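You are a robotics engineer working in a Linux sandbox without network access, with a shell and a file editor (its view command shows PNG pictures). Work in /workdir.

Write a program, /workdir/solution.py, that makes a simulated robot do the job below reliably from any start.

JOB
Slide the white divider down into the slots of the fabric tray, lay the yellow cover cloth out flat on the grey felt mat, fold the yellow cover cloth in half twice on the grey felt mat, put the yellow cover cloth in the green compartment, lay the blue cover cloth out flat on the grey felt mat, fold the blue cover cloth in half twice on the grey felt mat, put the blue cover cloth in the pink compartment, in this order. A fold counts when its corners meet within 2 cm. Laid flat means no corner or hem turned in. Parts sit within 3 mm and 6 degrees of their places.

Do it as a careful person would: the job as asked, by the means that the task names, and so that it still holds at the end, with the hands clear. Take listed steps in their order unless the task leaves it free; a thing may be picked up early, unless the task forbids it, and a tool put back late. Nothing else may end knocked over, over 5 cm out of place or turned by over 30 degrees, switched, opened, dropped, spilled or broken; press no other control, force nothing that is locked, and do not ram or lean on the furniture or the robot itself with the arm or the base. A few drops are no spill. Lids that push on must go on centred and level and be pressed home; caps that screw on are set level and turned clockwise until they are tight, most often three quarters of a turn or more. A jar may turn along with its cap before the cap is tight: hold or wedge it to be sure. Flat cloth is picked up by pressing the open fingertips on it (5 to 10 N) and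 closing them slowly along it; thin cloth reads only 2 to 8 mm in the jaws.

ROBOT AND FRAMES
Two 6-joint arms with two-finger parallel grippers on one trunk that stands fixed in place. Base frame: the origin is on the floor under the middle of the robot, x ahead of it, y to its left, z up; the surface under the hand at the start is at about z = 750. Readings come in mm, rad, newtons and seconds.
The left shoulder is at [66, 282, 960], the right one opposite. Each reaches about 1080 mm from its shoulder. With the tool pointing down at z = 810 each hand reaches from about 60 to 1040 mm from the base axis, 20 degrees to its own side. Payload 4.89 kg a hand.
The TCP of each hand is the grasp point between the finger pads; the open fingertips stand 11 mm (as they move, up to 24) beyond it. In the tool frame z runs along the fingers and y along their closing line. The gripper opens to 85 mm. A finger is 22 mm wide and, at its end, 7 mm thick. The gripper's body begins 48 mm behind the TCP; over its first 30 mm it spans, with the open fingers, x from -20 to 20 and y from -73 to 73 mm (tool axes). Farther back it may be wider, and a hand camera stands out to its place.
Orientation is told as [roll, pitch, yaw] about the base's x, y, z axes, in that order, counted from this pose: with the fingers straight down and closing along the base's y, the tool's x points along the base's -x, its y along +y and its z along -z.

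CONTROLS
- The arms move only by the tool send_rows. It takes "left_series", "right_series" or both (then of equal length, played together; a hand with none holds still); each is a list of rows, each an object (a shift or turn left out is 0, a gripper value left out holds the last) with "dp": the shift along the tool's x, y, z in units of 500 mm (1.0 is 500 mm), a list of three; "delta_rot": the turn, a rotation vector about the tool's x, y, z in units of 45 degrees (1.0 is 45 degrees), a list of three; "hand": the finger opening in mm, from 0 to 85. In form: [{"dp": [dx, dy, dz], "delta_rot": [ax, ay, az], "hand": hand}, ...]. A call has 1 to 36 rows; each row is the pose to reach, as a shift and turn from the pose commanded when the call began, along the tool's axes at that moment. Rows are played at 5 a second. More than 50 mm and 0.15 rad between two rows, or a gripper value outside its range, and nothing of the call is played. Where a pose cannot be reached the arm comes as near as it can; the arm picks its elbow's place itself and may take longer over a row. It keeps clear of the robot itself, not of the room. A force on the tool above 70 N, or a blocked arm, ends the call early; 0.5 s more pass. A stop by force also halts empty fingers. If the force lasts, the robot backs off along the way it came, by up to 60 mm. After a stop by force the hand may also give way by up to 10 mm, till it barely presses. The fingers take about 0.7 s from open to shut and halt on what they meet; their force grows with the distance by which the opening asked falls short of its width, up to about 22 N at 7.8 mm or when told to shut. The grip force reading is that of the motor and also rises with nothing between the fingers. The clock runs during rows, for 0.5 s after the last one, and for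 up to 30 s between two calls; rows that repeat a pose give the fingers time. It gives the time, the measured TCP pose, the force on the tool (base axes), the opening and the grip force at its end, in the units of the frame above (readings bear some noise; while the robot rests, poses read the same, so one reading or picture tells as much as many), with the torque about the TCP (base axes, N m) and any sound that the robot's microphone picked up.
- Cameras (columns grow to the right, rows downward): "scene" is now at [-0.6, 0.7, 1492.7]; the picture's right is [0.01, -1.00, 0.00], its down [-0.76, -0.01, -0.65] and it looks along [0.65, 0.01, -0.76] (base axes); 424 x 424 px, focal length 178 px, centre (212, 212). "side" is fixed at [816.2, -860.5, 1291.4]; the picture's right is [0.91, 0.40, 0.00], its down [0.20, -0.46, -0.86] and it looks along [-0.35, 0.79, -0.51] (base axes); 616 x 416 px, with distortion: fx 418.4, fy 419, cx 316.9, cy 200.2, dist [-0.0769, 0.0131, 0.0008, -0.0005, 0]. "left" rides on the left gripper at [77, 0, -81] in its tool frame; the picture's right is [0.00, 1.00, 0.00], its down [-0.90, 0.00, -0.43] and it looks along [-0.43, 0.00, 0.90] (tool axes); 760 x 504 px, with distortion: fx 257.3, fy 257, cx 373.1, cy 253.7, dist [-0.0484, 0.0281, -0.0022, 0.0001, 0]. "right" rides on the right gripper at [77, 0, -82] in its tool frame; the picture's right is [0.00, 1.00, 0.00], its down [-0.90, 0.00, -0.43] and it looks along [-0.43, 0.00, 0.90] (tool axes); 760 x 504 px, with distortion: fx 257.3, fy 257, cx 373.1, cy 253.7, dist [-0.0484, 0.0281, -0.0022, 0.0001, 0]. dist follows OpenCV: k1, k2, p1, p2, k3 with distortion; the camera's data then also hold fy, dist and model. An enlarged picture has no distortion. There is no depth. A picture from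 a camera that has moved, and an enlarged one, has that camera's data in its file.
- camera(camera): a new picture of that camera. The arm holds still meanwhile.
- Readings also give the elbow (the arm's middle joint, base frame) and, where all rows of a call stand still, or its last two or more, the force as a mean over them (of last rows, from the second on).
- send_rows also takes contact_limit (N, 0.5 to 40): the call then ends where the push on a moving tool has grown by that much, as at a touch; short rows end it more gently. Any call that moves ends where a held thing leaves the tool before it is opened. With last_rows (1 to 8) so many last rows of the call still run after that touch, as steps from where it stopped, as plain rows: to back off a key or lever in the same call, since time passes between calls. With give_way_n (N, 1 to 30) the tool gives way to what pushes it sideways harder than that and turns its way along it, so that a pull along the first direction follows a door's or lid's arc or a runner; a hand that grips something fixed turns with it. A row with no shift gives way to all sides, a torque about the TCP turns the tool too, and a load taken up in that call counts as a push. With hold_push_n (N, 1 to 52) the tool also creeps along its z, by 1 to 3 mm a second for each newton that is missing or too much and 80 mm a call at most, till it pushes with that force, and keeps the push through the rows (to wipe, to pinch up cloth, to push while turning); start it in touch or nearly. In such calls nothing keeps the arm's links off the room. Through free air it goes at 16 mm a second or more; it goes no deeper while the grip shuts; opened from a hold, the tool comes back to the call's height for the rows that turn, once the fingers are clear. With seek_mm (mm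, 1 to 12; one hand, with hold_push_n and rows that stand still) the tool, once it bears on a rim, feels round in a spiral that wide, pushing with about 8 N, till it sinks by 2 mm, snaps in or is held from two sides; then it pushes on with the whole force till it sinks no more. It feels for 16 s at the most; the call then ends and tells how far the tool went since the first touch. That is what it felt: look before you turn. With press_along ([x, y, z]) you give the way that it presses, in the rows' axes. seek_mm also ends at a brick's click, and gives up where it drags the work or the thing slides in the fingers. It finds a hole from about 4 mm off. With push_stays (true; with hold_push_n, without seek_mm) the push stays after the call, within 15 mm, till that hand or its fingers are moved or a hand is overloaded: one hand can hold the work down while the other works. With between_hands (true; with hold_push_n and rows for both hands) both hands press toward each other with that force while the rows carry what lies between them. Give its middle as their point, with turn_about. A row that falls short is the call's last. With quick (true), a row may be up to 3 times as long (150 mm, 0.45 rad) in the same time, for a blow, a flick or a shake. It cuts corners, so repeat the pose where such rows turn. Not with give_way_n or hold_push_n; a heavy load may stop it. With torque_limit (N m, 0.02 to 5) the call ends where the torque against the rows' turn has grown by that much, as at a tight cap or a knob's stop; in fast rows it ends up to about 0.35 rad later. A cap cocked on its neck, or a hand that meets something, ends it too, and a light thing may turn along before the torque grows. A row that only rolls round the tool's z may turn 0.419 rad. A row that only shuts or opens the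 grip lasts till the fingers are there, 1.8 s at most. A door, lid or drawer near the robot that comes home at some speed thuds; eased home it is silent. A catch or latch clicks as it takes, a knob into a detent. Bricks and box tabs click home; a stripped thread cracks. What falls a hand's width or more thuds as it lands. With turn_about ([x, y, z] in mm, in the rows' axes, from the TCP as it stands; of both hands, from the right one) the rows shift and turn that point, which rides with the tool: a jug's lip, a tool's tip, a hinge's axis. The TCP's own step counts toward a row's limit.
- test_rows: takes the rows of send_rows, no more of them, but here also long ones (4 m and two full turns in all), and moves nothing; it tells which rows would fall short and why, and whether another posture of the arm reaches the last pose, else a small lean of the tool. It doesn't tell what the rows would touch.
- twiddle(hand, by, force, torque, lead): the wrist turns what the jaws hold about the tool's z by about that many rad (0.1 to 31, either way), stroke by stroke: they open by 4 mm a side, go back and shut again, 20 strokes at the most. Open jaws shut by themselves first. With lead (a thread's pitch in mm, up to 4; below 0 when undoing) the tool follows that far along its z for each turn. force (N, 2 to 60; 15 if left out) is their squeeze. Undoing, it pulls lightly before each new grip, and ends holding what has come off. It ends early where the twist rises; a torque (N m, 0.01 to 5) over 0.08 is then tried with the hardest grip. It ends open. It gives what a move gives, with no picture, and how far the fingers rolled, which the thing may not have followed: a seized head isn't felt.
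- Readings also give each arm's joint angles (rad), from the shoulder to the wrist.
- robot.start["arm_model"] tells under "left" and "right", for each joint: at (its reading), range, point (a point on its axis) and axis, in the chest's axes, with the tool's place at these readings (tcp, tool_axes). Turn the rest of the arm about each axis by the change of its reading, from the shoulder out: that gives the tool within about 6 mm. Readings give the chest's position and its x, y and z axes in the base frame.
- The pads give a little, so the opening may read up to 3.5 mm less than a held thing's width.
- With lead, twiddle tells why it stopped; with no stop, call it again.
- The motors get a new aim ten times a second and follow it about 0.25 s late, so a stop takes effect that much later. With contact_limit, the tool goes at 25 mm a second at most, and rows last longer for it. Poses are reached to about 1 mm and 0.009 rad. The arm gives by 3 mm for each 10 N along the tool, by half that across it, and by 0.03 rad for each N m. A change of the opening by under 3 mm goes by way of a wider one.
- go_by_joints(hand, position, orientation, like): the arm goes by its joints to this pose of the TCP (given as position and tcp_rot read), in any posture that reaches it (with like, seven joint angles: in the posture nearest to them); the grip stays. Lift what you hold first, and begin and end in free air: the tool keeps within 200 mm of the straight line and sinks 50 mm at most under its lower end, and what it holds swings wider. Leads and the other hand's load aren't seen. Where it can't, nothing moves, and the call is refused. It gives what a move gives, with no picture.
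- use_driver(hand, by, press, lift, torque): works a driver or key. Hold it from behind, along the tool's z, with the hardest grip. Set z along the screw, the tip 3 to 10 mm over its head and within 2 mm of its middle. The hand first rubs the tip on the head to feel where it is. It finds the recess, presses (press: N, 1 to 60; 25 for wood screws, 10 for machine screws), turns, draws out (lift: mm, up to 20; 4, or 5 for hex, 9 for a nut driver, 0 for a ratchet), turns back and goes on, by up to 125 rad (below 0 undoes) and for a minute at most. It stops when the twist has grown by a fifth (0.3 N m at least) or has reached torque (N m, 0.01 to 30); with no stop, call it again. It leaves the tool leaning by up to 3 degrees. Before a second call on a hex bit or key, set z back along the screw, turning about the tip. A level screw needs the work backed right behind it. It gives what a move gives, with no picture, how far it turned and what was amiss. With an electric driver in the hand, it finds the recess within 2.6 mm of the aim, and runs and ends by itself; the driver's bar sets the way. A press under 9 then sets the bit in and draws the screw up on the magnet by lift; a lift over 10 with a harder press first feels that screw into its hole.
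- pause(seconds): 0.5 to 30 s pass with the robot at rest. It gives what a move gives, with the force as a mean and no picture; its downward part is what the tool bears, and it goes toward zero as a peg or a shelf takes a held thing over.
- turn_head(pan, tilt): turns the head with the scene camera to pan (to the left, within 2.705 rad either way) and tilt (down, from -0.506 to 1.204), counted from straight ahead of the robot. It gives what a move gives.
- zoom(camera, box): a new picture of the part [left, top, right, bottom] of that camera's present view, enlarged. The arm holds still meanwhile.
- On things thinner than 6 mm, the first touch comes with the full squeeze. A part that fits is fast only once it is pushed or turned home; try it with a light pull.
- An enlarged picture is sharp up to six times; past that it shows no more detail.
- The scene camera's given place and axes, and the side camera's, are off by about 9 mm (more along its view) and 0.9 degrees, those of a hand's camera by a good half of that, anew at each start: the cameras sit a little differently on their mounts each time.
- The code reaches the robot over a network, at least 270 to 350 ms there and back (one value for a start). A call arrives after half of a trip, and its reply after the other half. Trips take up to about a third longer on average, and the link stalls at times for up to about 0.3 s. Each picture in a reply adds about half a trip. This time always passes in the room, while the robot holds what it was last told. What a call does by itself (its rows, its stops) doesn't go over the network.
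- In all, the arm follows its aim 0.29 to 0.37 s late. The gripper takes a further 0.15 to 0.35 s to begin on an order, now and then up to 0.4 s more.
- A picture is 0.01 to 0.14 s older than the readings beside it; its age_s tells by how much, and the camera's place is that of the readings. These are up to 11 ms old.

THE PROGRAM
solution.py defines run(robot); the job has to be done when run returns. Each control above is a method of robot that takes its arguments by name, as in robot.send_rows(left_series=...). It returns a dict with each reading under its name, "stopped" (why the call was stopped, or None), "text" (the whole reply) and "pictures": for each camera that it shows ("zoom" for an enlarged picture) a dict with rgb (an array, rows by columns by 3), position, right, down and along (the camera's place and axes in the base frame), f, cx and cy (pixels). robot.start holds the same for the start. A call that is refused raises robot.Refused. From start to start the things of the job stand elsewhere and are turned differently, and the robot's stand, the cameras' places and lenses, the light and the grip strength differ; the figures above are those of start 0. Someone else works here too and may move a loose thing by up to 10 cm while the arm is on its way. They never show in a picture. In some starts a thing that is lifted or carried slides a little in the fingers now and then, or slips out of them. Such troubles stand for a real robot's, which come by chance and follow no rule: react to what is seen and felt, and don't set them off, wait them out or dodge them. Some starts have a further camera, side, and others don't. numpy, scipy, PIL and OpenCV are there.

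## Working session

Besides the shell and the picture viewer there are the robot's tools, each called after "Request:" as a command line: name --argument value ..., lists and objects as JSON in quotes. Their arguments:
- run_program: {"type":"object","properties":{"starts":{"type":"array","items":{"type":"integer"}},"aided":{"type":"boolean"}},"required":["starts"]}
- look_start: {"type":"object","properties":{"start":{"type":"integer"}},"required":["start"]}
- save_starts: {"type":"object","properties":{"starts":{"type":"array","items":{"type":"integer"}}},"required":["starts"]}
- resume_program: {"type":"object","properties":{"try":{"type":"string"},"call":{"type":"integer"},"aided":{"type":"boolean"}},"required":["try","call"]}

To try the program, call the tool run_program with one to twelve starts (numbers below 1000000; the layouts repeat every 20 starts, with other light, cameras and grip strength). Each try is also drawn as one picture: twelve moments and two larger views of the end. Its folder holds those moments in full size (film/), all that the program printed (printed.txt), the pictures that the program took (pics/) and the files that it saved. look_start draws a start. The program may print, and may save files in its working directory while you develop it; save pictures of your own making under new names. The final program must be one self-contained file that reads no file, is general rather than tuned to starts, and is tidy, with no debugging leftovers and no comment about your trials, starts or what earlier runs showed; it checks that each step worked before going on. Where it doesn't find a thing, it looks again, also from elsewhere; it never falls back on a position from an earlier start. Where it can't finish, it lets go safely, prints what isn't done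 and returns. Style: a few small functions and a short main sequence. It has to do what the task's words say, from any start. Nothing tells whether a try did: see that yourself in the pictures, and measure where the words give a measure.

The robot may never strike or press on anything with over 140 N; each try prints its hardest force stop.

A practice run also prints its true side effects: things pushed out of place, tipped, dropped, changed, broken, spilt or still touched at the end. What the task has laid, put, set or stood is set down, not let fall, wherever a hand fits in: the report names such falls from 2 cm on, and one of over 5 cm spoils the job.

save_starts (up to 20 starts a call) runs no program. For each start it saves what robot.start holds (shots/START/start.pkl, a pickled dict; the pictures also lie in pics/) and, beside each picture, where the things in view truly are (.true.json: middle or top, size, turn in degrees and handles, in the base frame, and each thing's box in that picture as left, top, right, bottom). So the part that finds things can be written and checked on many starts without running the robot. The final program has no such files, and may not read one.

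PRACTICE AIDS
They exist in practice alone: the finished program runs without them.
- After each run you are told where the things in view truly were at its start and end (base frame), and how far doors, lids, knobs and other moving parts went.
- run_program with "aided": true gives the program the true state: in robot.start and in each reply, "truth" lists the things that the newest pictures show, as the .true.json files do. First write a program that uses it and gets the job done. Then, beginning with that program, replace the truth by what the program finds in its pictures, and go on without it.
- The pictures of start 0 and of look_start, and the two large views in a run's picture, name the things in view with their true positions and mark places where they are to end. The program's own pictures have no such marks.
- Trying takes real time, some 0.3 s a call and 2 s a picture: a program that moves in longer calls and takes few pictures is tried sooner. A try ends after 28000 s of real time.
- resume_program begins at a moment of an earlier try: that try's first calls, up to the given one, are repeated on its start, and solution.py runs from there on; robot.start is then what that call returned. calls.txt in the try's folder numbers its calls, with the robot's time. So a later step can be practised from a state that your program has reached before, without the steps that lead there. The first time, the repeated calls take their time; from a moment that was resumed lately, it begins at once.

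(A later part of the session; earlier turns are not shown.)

View /workdir/dev/m.png

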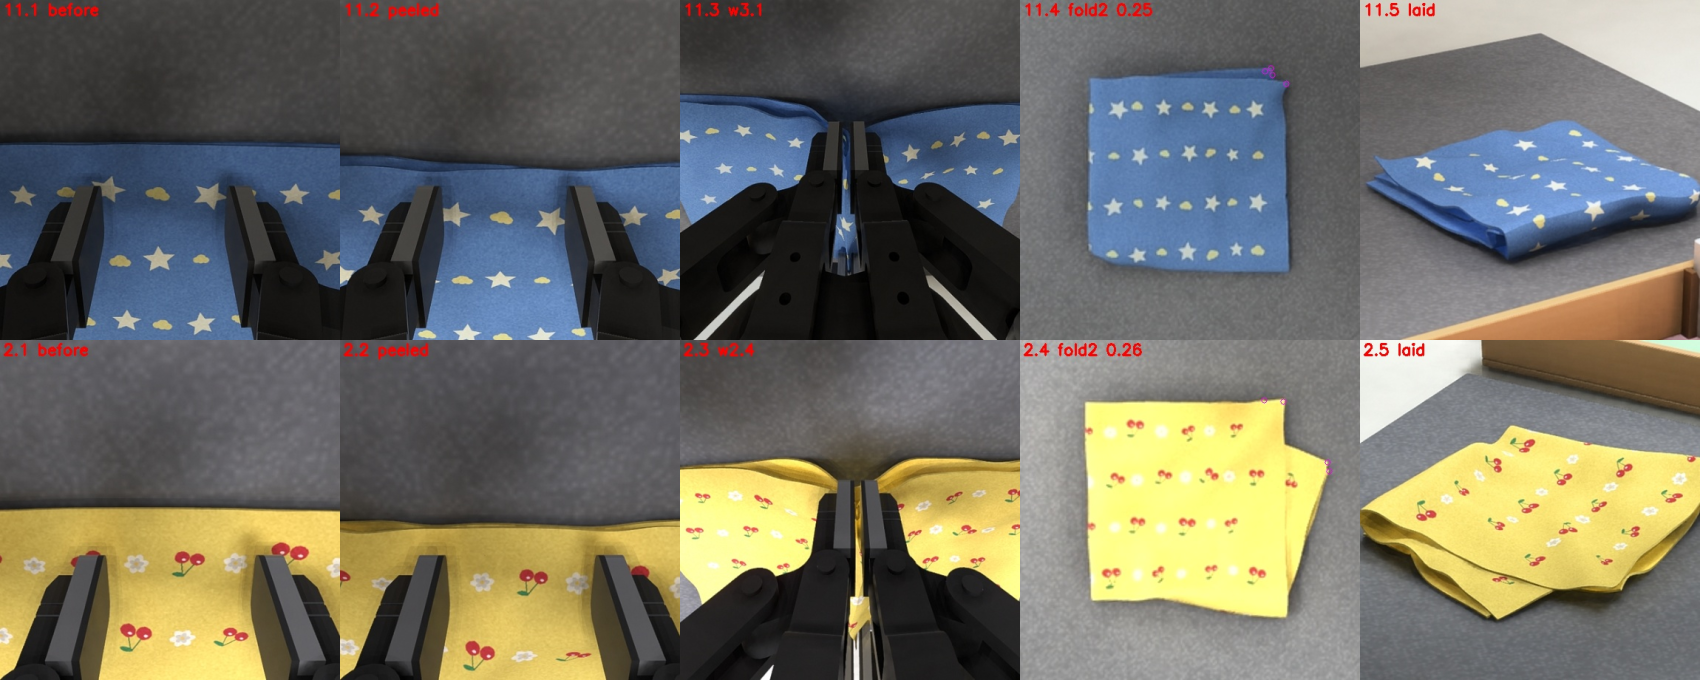

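```bash
cd /workdir; ls; ls src dev; wc -l src/*.py; cat src/10_base.py
```

```text
__pycache__
dev
old
pics
runs
shots
solution.py
src
start0
dev:
all_left.png
all_right.png
build.sh
corners.py
data.py
e4.py
e5.py
e6.py
e7.py
e8.py
exp.py
exp2.py
exp3.py
f1.py
f2.py
g1.py
g2.py
grips.py
hooks.py
last.sh
lib0.py
lib3.py
m.png
m1.png
m2.py
mont.py
pick.py
reach.py
restore.py
sheet.py
strips.py
t_cal.py
t_col.py
t_off.py
t_tray.py

src:
10_base.py
20_vision.py
30_divider.py
40_cloth.py
50_fold.py
60_main.py
  244 src/10_base.py
  214 src/20_vision.py
  122 src/30_divider.py
  330 src/40_cloth.py
  108 src/50_fold.py
   12 src/60_main.py
 1030 total
"""Fit the divider, then flatten, fold and stow the two cover cloths (mm, degrees, newtons)."""
import itertools
import re
from collections import namedtuple

import cv2
import numpy as np
from scipy.ndimage import gaussian_filter1d, minimum_filter1d
from scipy.optimize import least_squares
from scipy.spatial.transform import Rotation

HANDS = ("left", "right")
OUTWARD = {"left": 1.0, "right": -1.0}
FINGERS_DOWN = np.diag([-1.0, 1.0, -1.0])
CAMERA_IN_TOOL = np.array([77.0, 0.0, -82.0])
CAMERA_PITCH = 25.5
YAW_LIMIT = 140.0
UP = np.array([0.0, 0.0, 1.0])


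class Failed(Exception):
    """A step of the job could not be completed."""


# ---------------------------------------------------------------- geometry

def xyz(xy, z):
    return np.array([xy[0], xy[1], z], float)


def unit(v):
    return np.asarray(v, float) / np.linalg.norm(v)


def distance(a, b):
    return np.linalg.norm(np.subtract(a, b), axis=-1)


def heading(degrees):
    return np.array([np.cos(np.radians(degrees)), np.sin(np.radians(degrees))])


def bearing(v):
    return np.degrees(np.arctan2(v[1], v[0]))


def across(v):
    return np.array([-v[1], v[0]])


def wrap(angle, period=360.0, around=0.0):
    return (angle - around + period / 2) % period - period / 2 + around


def aim(yaw=0.0, pitch=0.0):
    """Tool angles; the fingers close along the bearing yaw + 90, the camera stands toward yaw + 180."""
    return np.array([0.0, pitch, yaw])


def tool_axes(angles):
    return Rotation.from_euler("xyz", angles, degrees=True).as_matrix() @ FINGERS_DOWN


class Pose(namedtuple("Pose", "pos angles grip", defaults=(None, None, None))):
    """A place of the TCP, tool angles and finger opening; what is None stays as it is."""

    def shifted(self, by):
        return self._replace(pos=self.pos + by)


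def tip_reach(opening):
    """How far the fingertips stand beyond the TCP."""
    return float(np.interp(opening, [0, 10, 25, 40, 60, 85], [24.2, 24.4, 23.8, 22.4, 18.7, 10.7]))


def tips_at(xy, z, angles, opening=0.0):
    """The pose that brings the middle of the fingertips to a point."""
    return Pose(xyz(xy, z) - tip_reach(opening) * tool_axes(angles)[:, 2], angles, opening)


def raised(poses, by):
    return {hand: pose.shifted(by * UP) for hand, pose in poses.items()}


def parked(hand):
    return Pose(np.array([580.0, OUTWARD[hand] * 340, 1020.0]), aim())


def hand_for(xy):
    return "left" if xy[1] > 0 else "right"


def other(hand):
    return HANDS[hand == "left"]


def eased(rows):
    """Shares of a move after each row, starting and ending slowly; no step exceeds 1 / rows."""
    ramp = int(min(3, rows / 2))
    count = max(1, int(np.ceil(rows)) + ramp)
    steps = np.minimum(np.minimum(np.arange(1, count + 1), np.arange(count, 0, -1)), ramp + 1)
    return np.cumsum(steps) / steps.sum()


# ---------------------------------------------------------------- arms

class Arms:
    """Moves the hands to poses in the base frame and keeps the newest readings."""

    def __init__(self, robot):
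        self.robot = robot
        self.readings = robot.start
        self.commanded = {hand: self.pose(hand) for hand in HANDS}

    def pose(self, hand):
        return Pose(np.array(self.readings[hand + "_position"], float), np.degrees(self.readings[hand + "_tcp_rot"]))

    def opening(self, hand):
        return self.readings[hand + "_grip_width"]

    def holds(self, hand):
        return 0.5 < self.opening(hand) < 16

    def wait(self, seconds):
        self.readings = self.robot.pause(seconds=seconds)

    def row(self, hand, pose):
        now = self.commanded[hand]
        axes = tool_axes(now.angles)
        turn = Rotation.from_matrix(axes.T @ tool_axes(pose.angles)).as_rotvec()
        row = {"dp": (axes.T @ (pose.pos - now.pos) / 500).tolist(), "delta_rot": (turn / (np.pi / 4)).tolist()}
        return row if pose.grip is None else {**row, "hand": float(pose.grip)}

    def play(self, paths, **options):
        """Plays one pose a row for each hand; tells why it stopped early, if it did."""
        length = max(len(path) for path in paths.values())
        paths = {hand: path + path[-1:] * (length - len(path)) for hand, path in paths.items()}
        holding = [hand for hand in HANDS if self.holds(hand)]
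        for first in range(0, length, 36):
            parts = {hand: path[first:first + 36] for hand, path in paths.items()}
            series = {hand + "_series": [self.row(hand, pose) for pose in part] for hand, part in parts.items()}
            self.readings = self.robot.send_rows(**series, **options)
            stop = self.readings["stopped"] or ("out of reach" if "out of reach" in self.readings["text"] else None)
            for hand, part in parts.items():
                reached = self.pose(hand)
                astray = stop or "hold_push_n" in options or distance(reached.pos, part[-1].pos) > 4
                self.commanded[hand] = reached if astray else part[-1]
            if stop and "left the tool" in stop and holding and all(map(self.holds, holding)):
                row = re.search(r"row (\d+)", stop)
                return self.play_on(paths, min(first + (int(row.group(1)) if row else 36), length - 1), options)
            if stop:
                return stop
        return None

    def play_on(self, paths, row, options):
        """Leads from where the hands are into the paths at that row, and plays the rest."""
        lead = self.plan({hand: path[row] for hand, path in paths.items()})
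        return self.play({hand: lead[hand] + path[row + 1:] for hand, path in paths.items()}, **options)

    def can_reach(self, *stages):
        stages = ({hand: parked(hand) for hand in stages[0]},) + stages
        series = {hand + "_series": [self.row(hand, stage[hand]) for stage in stages] for hand in stages[0]}
        return "fall short" not in self.robot.test_rows(**series)["text"]

    def plan(self, *stages, speed=200.0):
        """Eased straight moves; a stage gives each moving hand its next pose."""
        now = {hand: self.commanded[hand] for stage in stages for hand in stage}
        paths = {hand: [] for hand in now}
        for stage in stages:
            goals = {hand: stage.get(hand, Pose()) for hand in now}
            shifts = {h: 0 * UP if g.pos is None else g.pos - now[h].pos for h, g in goals.items()}
            turns = {h: 0 * UP if g.angles is None else g.angles - now[h].angles for h, g in goals.items()}
            rows = max(max(np.linalg.norm(shifts[h]) / (speed / 5), np.linalg.norm(turns[h]) / 8) for h in now)
            for hand, (pos, angles, _) in now.items():
                paths[hand] += [Pose(pos + t * shifts[hand], angles + t * turns[hand], goals[hand].grip)
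                                for t in eased(rows)]
            now = {hand: path[-1] for hand, path in paths.items()}
        return paths

    def move(self, *stages, speed=200.0, rest=0, **options):
        paths = self.plan(*stages, speed=speed)
        return self.play({hand: path + path[-1:] * rest for hand, path in paths.items()}, **options)

    def move_exactly(self, poses, within=0.8):
        """Moves there and takes out what the readings show to be left over."""
        for _ in range(4):
            stop = self.move(poses, speed=150)
            reached = {hand: self.pose(hand) for hand in poses}
            if stop or all(distance(reached[h].pos, pose.pos) < within
                           and distance(reached[h].angles, pose.angles) < within for h, pose in poses.items()):
                return stop
            self.commanded.update(reached)
        return None

    def let_go(self, hands, opening=30.0):
        self.move({hand: Pose(grip=opening) for hand in hands}, rest=3)
        self.move({hand: Pose(self.commanded[hand].pos + 80 * UP) for hand in hands}, speed=120)


# ---------------------------------------------------------------- cameras

class View:
    """A picture with its camera; mount holds the camera's shift and turn from its reported place."""

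    def __init__(self, picture, mount=np.zeros(6), gains=np.ones(3)):
        self.rgb, self.gains = np.asarray(picture["rgb"]), np.float32(gains)
        axes = np.array([picture["right"], picture["down"], picture["along"]], float)
        self.pos = np.asarray(picture["position"], float) + axes.T @ mount[:3]
        self.axes = Rotation.from_rotvec(mount[3:]).as_matrix() @ axes
        self.focal = np.array([picture["f"], picture.get("fy", picture["f"])])
        self.centre = np.array([picture["cx"], picture["cy"]]) - 0.5
        self.dist = np.asarray(picture.get("dist", np.zeros(5)), float)

    def pixels(self, points):
        local = (np.asarray(points, float) - self.pos) @ self.axes.T
        depth = np.maximum(local[..., 2], 1e-3)
        x, y = np.clip(local[..., 0] / depth, -3, 3), np.clip(local[..., 1] / depth, -3, 3)
        k1, k2, p1, p2, k3 = self.dist
        r2 = x * x + y * y
        radial = 1 + r2 * (k1 + r2 * (k2 + r2 * k3))
        bent = np.stack([x * radial + 2 * p1 * x * y + p2 * (r2 + 2 * x * x),
                         y * radial + 2 * p2 * x * y + p1 * (r2 + 2 * y * y)], -1)
        return bent * self.focal + self.centre

    def on_plane(self, pixels, z):
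        bent = (np.asarray(pixels, float).reshape(-1, 1, 2) - self.centre) / self.focal
        straight = cv2.undistortPoints(bent, np.eye(3), self.dist).reshape(-1, 2)
        rays = np.c_[straight, np.ones(len(straight))] @ self.axes
        return self.pos[:2] + rays[:, :2] * ((z - self.pos[2]) / rays[:, 2:])

    def shows(self, places, z):
        at = self.pixels(np.c_[places, np.full(len(places), z)])
        return bool(np.all((at > 4) & (at < np.array(self.rgb.shape[1::-1]) - 5)))

    def colours(self, points):
        """The colours seen at a grid of points; black where they lie outside the picture."""
        at = self.pixels(points).astype(np.float32)
        return cv2.remap(self.rgb.astype(np.float32), at[..., 0], at[..., 1], cv2.INTER_LINEAR) * self.gains


def camera_over(xy, z, yaw=0.0, tilt=0.0, grip=None):
    """The tool pose whose camera, at height z over xy, looks down, tilted by that much."""
    angles = aim(yaw, CAMERA_PITCH + tilt)
    return Pose(xyz(xy, z) - tool_axes(angles) @ CAMERA_IN_TOOL, angles, grip)
```

```bash
cd /workdir; cat src/20_vision.py src/30_divider.py
```

```text
Colour = namedtuple("Colour", "hue spread palest deepest")


class Plan:
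    """A picture resampled onto the level plane z, in hue (degrees), saturation and brightness."""

    def __init__(self, view, box, step=1.0):
        self.box, self.step = box, step
        rows, columns = (np.arange(-side / 2, side / 2 + step / 2, step) for side in box.size)
        self.grid = box.point(np.stack(np.meshgrid(rows, columns, indexing="ij"), -1))
        self.rgb = view.colours(np.dstack([self.grid, np.full(self.grid.shape[:2], box.z)]))
        self.hue, self.sat, self.val = cv2.split(cv2.cvtColor(self.rgb / 255, cv2.COLOR_RGB2HSV))

    def mask(self, colour):
        return ((np.abs(wrap(self.hue - colour.hue)) < colour.spread) & (self.val > 0.06)
                & (self.sat > colour.palest) & (self.sat < colour.deepest))

    def outlines(self, mask, closing=0.0, opening=0.0):
        """The outlines of a mask's patches in the base frame, anticlockwise, the largest first."""
        mask = mask.astype(np.uint8)
        for operation, size in ((cv2.MORPH_CLOSE, closing), (cv2.MORPH_OPEN, opening)):
            cells = int(size / self.step) | 1
            mask = cv2.morphologyEx(mask, operation, cv2.getStructuringElement(cv2.MORPH_ELLIPSE, (cells, cells)))
        contours, _ = cv2.findContours(mask, cv2.RETR_EXTERNAL, cv2.CHAIN_APPROX_NONE)
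        found = [self.grid[contour[:, 0, 1], contour[:, 0, 0]] for contour in contours if len(contour) > 20]
        return sorted((o if area(o) > 0 else o[::-1] for o in found), key=area, reverse=True)


class Box(namedtuple("Box", "centre size yaw z")):
    """A level rectangle; its first side lies along the bearing yaw."""

    @classmethod
    def around(cls, points, z):
        centre, size, yaw = cv2.minAreaRect(np.asarray(points, np.float32))
        if size[0] < size[1]:
            size, yaw = size[::-1], yaw + 90
        return cls(np.array(centre), np.array(size), wrap(yaw, 180), z)

    @property
    def axes(self):
        return np.array([heading(self.yaw), heading(self.yaw + 90)])

    @property
    def corners(self):
        return self.point(np.array([[1, 1], [-1, 1], [-1, -1], [1, -1]]) * self.size / 2)

    def point(self, local):
        return self.centre + np.asarray(local, float) @ self.axes

    def local(self, points):
        return (np.asarray(points, float) - self.centre) @ self.axes.T

    def outside(self, points):
        """How far points lie outside the nearest side (negative inside)."""
        return np.max(np.abs(self.local(points)) - np.asarray(self.size) / 2, axis=-1)

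    def sized(self, *size):
        return self._replace(size=np.array(size, float))

    def facing(self, yaw):
        """The same rectangle, with that side first which lies nearest to the bearing."""
        quarters = round((yaw - self.yaw) / 90)
        return self._replace(yaw=self.yaw + 90 * quarters, size=np.roll(self.size, quarters))


def square(centre, side, z):
    return Box(np.asarray(centre, float), np.array([side, side], float), 0.0, z)


TABLE = Box(np.array([650.0, 0.0]), np.array([800.0, 1400.0]), 0.0, 750.0)
MAT_SIZE = np.array([380.0, 380.0])


def area(outline):
    x, y = np.transpose(outline)
    return (x @ np.roll(y, -1) - y @ np.roll(x, -1)) / 2


def best_box(plan, masks, size, closing=0.0, tolerance=0.15):
    """The rectangle round the patch that is most like one of that size, or None."""
    best, least = None, tolerance
    for mask in masks:
        for outline in plan.outlines(mask, closing, opening=6)[:6]:
            box = Box.around(outline, plan.box.z)
            misfit = max(np.abs(box.size / size - 1).max(), 0.5 * abs(area(outline) / np.prod(size) - 1))
            if misfit < least:
                best, least = outline, misfit
    return None if best is None else fit_box(best, plan.box.z)


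def fit_box(outline, z):
    """The rectangle along which most of the outline runs."""
    def misfit(p):
        return Box(p[:2], p[2:4], p[4], z).outside(outline[::3])
    box = Box.around(outline, z)
    p = least_squares(misfit, np.r_[box.centre, box.size, box.yaw], loss="cauchy", f_scale=2.0).x
    return Box(p[:2], p[2:4], p[4], z)


def steps_along(view, starts, outward, z, reach, shade):
    """Where shade(colours) rises most steeply on lines through starts; also by how much."""
    offsets = np.arange(-reach, reach + 0.1, 0.25)
    lines = starts[:, None] + offsets[:, None] * outward
    colours = view.colours(np.dstack([lines, np.full(lines.shape[:2], z)]))
    slope = gaussian_filter1d(shade(colours), 4.0, axis=1, order=1, mode="nearest")
    peak = np.maximum(slope - 0.6 * slope.max(1, keepdims=True), 0)
    peak *= np.abs(offsets - offsets[slope.argmax(1)][:, None]) < 3
    seen = (colours.sum(2).min(1) > 0) & (peak.sum(1) > 0)
    found = starts + (peak @ offsets / np.maximum(peak.sum(1), 1e-9))[:, None] * outward
    return found[seen], slope.max(1)[seen]


# ---------------------------------------------------------------- the mat and the cameras' mounts

def find_mat(view):
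    plan = Plan(view, TABLE, step=4.0)
    smooth = cv2.GaussianBlur(plan.val, (0, 0), 1.0)
    masks = ((smooth < level) & (smooth > 0.4 * level) & (plan.sat < 0.3) for level in np.arange(0.2, 0.8, 0.04))
    mat = best_box(plan, masks, MAT_SIZE)
    return mat and mat.facing(0)


def first_change(rgb):
    smooth = gaussian_filter1d(rgb, 4.0, axis=1)
    change = np.abs(smooth / (smooth[:, :16].mean(1, keepdims=True) + 1) - 1).max(2)
    return np.maximum.accumulate(np.clip(change, 0.12, 0.4), axis=1)


def brightening(rgb):
    return rgb.min(2) / (rgb.min(2)[:, :8].mean(1, keepdims=True) + 1)


def mat_edge_pixels(view, mat, reach, shade):
    pixels = []
    for side in range(4):
        outward = heading(mat.yaw + 90 * side)
        starts = mat.centre + outward * mat.size[side % 2] / 2 + np.outer(np.linspace(-170, 170, 35), across(outward))
        points, rise = steps_along(view, starts, outward, mat.z, reach, shade)
        pixels += list(view.pixels(np.c_[points, np.full(len(points), mat.z)])[rise > 0.012])
    return np.reshape(pixels, (-1, 2))


def fit_mount(pictures, mat):
    """The camera's mount and the mat's place that make the mat's edges agree in all pictures."""
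    def unpack(p):
        return p[:6], Box(p[6:8], MAT_SIZE, p[8], p[9])

    def misfit(p, edges):
        mount, box = unpack(p)
        gaps = [box.outside(View(picture, mount).on_plane(pixels, box.z))
                for picture, pixels in zip(pictures, edges) if len(pixels)]
        priors = np.r_[mount[:3] / 30, mount[3:] / 0.06, (box.z - TABLE.z) / 30]
        return np.concatenate(gaps + [np.repeat(priors, 12) / 3])

    p = np.r_[np.zeros(6), mat.centre, mat.yaw, mat.z]
    for reach, shade, scale in ((45, first_change, 8.0), (16, first_change, 3.0),
                                (10, brightening, 1.0), (4, brightening, 0.4)):
        mount, mat = unpack(p)
        edges = [mat_edge_pixels(View(picture, mount), mat, reach, shade) for picture in pictures]
        p = least_squares(misfit, p, args=(edges,), loss="cauchy", f_scale=scale, x_scale="jac").x
    return unpack(p)


class Eyes:
    """The hand cameras, with their mounts and colour casts measured on the grey mat."""

    def __init__(self, arms):
        self.arms, self.robot = arms, arms.robot
        self.mounts = {hand: np.zeros(6) for hand in HANDS}
        self.gains = {hand: np.ones(3) for hand in HANDS}
        self.mat = find_mat(View(self.robot.start["pictures"]["scene"])) or self.search(find_mat, "grey mat")
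        for hand in HANDS:
            self.calibrate(hand)

    def picture_from(self, hand, pose):
        self.arms.move({hand: pose, other(hand): parked(other(hand))}, rest=2)
        return self.robot.camera(camera=hand)["pictures"][hand]

    def calibrate(self, hand):
        side, pictures = OUTWARD[hand], []
        for yaw, tilt, z in ((-80 * side, -20, 1040), (0, -25, 1020), (0, -10, 1100),
                             (80 * side, 15, 1040), (90 * side, -16, 1160)):
            xy = self.mat.centre + heading(yaw) * (np.tan(np.radians(tilt)) * (z - TABLE.z) + 30)
            pictures.append(self.picture_from(hand, camera_over(xy, z, yaw, tilt, grip=0)))
        self.mounts[hand], self.mat = fit_mount(pictures, self.mat)
        felt = Plan(View(pictures[-1], self.mounts[hand]), self.mat.sized(300, 300), step=4.0).rgb
        grey = np.median(felt.reshape(-1, 3), axis=0)
        self.gains[hand] = grey.mean() / grey

    def zoom(self, hand, box):
        picture = self.robot.zoom(camera=hand, box=box)["pictures"]["zoom"]
        return View(picture, self.mounts[hand], self.gains[hand])

    def look(self, xy, half=230.0):
        """An enlarged picture from straight above xy that shows that far to each side."""
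        hand = hand_for(np.subtract(xy, [0, 40]))
        height = float(np.clip(1.95 * half, 220, 450))
        pose = camera_over(xy, TABLE.z + height, 90 * OUTWARD[hand], -16, grip=85)
        self.arms.move({hand: pose, other(hand): parked(other(hand))}, rest=2)
        return self.zoom(hand, [150, 15, 596, 305])

    def search(self, finder, name, near=(0.0, 0.0)):
        """What the finder makes of wide pictures of the table, taken from one place after another."""
        side = OUTWARD[hand_for(near)]
        for y in (300, -300, 0, 450, -450):
            xy = TABLE.centre + [0, side * y]
            hand = hand_for(xy)
            picture = self.picture_from(hand, camera_over(xy, 1150, 90 * OUTWARD[hand], -10, grip=85))
            found = finder(View(picture, self.mounts[hand], self.gains[hand]))
            if found is not None:
                return found
        raise Failed(f"the {name} was not found")


# ---------------------------------------------------------------- the tray and the divider

FLOOR_COLOURS = {"green": Colour(125, 45, 0.07, 0.6), "pink": Colour(338, 27, 0.07, 0.6)}
WOOD = Colour(29, 13, 0.27, 0.8)
FLOOR_SIZE = np.array([174.0, 171.0])
FLOOR_Z = TABLE.z + 7
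TRAY_SIZE = (364.0, 188.0)
RIM_Z = TABLE.z + 40
STAND_SIZE = np.array([90.0, 40.0])
STAND_Z = TABLE.z + 20
DIVIDER_LENGTH = 174.0
DIVIDER_TOP = TABLE.z + 52
GRIP_ABOVE_TOP = 4.0
DIVIDER_GRIP_Z = DIVIDER_TOP + GRIP_ABOVE_TOP

Tray = namedtuple("Tray", "box floors")


def tray_in(view, region=TABLE, step=2.0, tolerance=0.25):
    plan = Plan(view, region._replace(z=FLOOR_Z), step)
    floors = {name: best_box(plan, [plan.mask(colour)], FLOOR_SIZE, 5, tolerance)
              for name, colour in FLOOR_COLOURS.items()}
    if None in floors.values():
        return None
    green, pink = floors["green"].centre, floors["pink"].centre
    return Tray(Box((green + pink) / 2, np.array(TRAY_SIZE), bearing(green - pink), FLOOR_Z), floors)


def find_tray(eyes):
    """The tray with its two floors, measured from straight above."""
    tray = None
    for half in (140, 140, 170, 200):
        centre = (tray or eyes.search(tray_in, "tray")).box.centre
        tray = tray_in(eyes.look(centre, half), square(centre, 480, FLOOR_Z), 0.7, 0.05)
        if tray and distance(tray.box.centre, centre) < 25:
            return tray
    raise Failed("the tray could not be measured")


def stand_in(view, tray, region=TABLE, step=2.0):
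    plan = Plan(view, region._replace(z=STAND_Z), step)
    wood = plan.mask(WOOD) & (plan.val > 0.18) & (tray.outside(plan.grid) > 8)
    return best_box(plan, [wood], STAND_SIZE - [0, 8], 13, tolerance=0.4)


def find_stand(eyes, tray):
    """The stand in which the divider waits, measured from straight above."""
    stand = None
    for _ in range(5):
        centre = (stand or eyes.search(lambda view: stand_in(view, tray), "divider's stand", tray.centre)).centre
        stand = stand_in(eyes.look(centre, 110), tray, square(centre, 300, STAND_Z), 0.5)
        if stand and distance(stand.centre, centre) < 16 and distance(stand.size, STAND_SIZE) < 4:
            return stand
    raise Failed("the divider's stand could not be measured")


def take_divider(arms, eyes, hand, tray):
    for _ in range(4):
        stand = find_stand(eyes, tray)
        grasp = Pose(xyz(stand.centre, DIVIDER_GRIP_Z), aim(wrap(stand.yaw, 180)), 40)
        arms.move_exactly({hand: grasp.shifted(35 * UP)})
        if not arms.move({hand: grasp}, speed=25, contact_limit=5):
            arms.move({hand: Pose(grip=0)}, rest=3)
            arms.move({hand: Pose(grasp.pos + 50 * UP)}, speed=80)
            if arms.holds(hand):
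                return
        arms.let_go([hand], 40)
    raise Failed("the divider could not be picked up")


def held_offset(arms, eyes, hand, slot):
    """How far the held divider's middle is from the fingers, seen by its end against the dark mat."""
    end_way = -heading(slot.angles[2])
    spot = eyes.mat.point(np.clip(eyes.mat.local(slot.pos[:2]), -MAT_SIZE / 2 + 30, MAT_SIZE / 2 - 30))
    arms.move({hand: Pose(xyz(spot - end_way * DIVIDER_LENGTH / 2, slot.pos[2] + 50), slot.angles)}, speed=150, rest=2)
    view, tcp = eyes.zoom(hand, [223, 0, 523, 200]), arms.pose(hand).pos
    starts, z = tcp[:2] + end_way * DIVIDER_LENGTH / 2 + np.outer([-1, 0, 1], across(end_way)), tcp[2] - GRIP_ABOVE_TOP
    reach = max((reach for reach in range(4, 17) if view.shows(starts + reach * end_way, z)), default=3)
    ends, drops = steps_along(view, starts, end_way, z, reach, lambda rgb: -brightening(rgb))
    if not arms.holds(hand) or not len(ends) or np.median(drops) < 0.008:
        raise Failed("the divider is no longer in the hand")
    return end_way * np.median((ends - starts.mean(0)) @ end_way)


def slide_in(arms, hand, slot):
    """Lowers the divider at the slot, then round about it, until it goes all the way down."""
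    along = heading(slot.angles[2])
    for lengthwise, sideways in ((0, 0), (2, 0), (-2, 0), (0, 2.5), (0, -2.5), (4, 0), (-4, 0)):
        pose = slot.shifted(xyz(lengthwise * along + sideways * across(along), 0))
        arms.move_exactly({hand: pose.shifted(42 * UP)})
        arms.move({hand: pose.shifted(-4 * UP)}, speed=20, contact_limit=5)
        if arms.pose(hand).pos[2] < slot.pos[2] + 15:
            return True
        arms.move({hand: Pose(xyz(arms.commanded[hand].pos, slot.pos[2] + 46))}, speed=50)
    return False


def divider_is_home(arms, hand, slot):
    """Feels for the divider's top edge with the shut fingertips."""
    top = tips_at(slot.pos[:2], DIVIDER_TOP, slot.angles)
    arms.move({hand: top.shifted(35 * UP)}, rest=2)
    arms.move({hand: top.shifted(10 * UP)}, speed=60)
    touched = arms.move({hand: top.shifted(-6 * UP)}, speed=12, contact_limit=5)
    height = arms.pose(hand).pos[2] - top.pos[2]
    arms.move({hand: top.shifted(70 * UP)})
    return bool(touched) and abs(height) < 3


def fit_divider(arms, eyes, tray):
    hand = hand_for(tray.centre)
    take_divider(arms, eyes, hand, tray)
    yaw = wrap(tray.yaw + 90, 180, bearing(tray.centre - eyes.mat.centre))
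    slot = Pose(xyz(tray.centre, DIVIDER_GRIP_Z), aim(yaw))
    for _ in range(3):
        if slide_in(arms, hand, slot.shifted(-xyz(held_offset(arms, eyes, hand, slot), 0))):
            arms.let_go([hand])
            if divider_is_home(arms, hand, slot):
                return
            break
    raise Failed("the divider did not go down into the slots")
```

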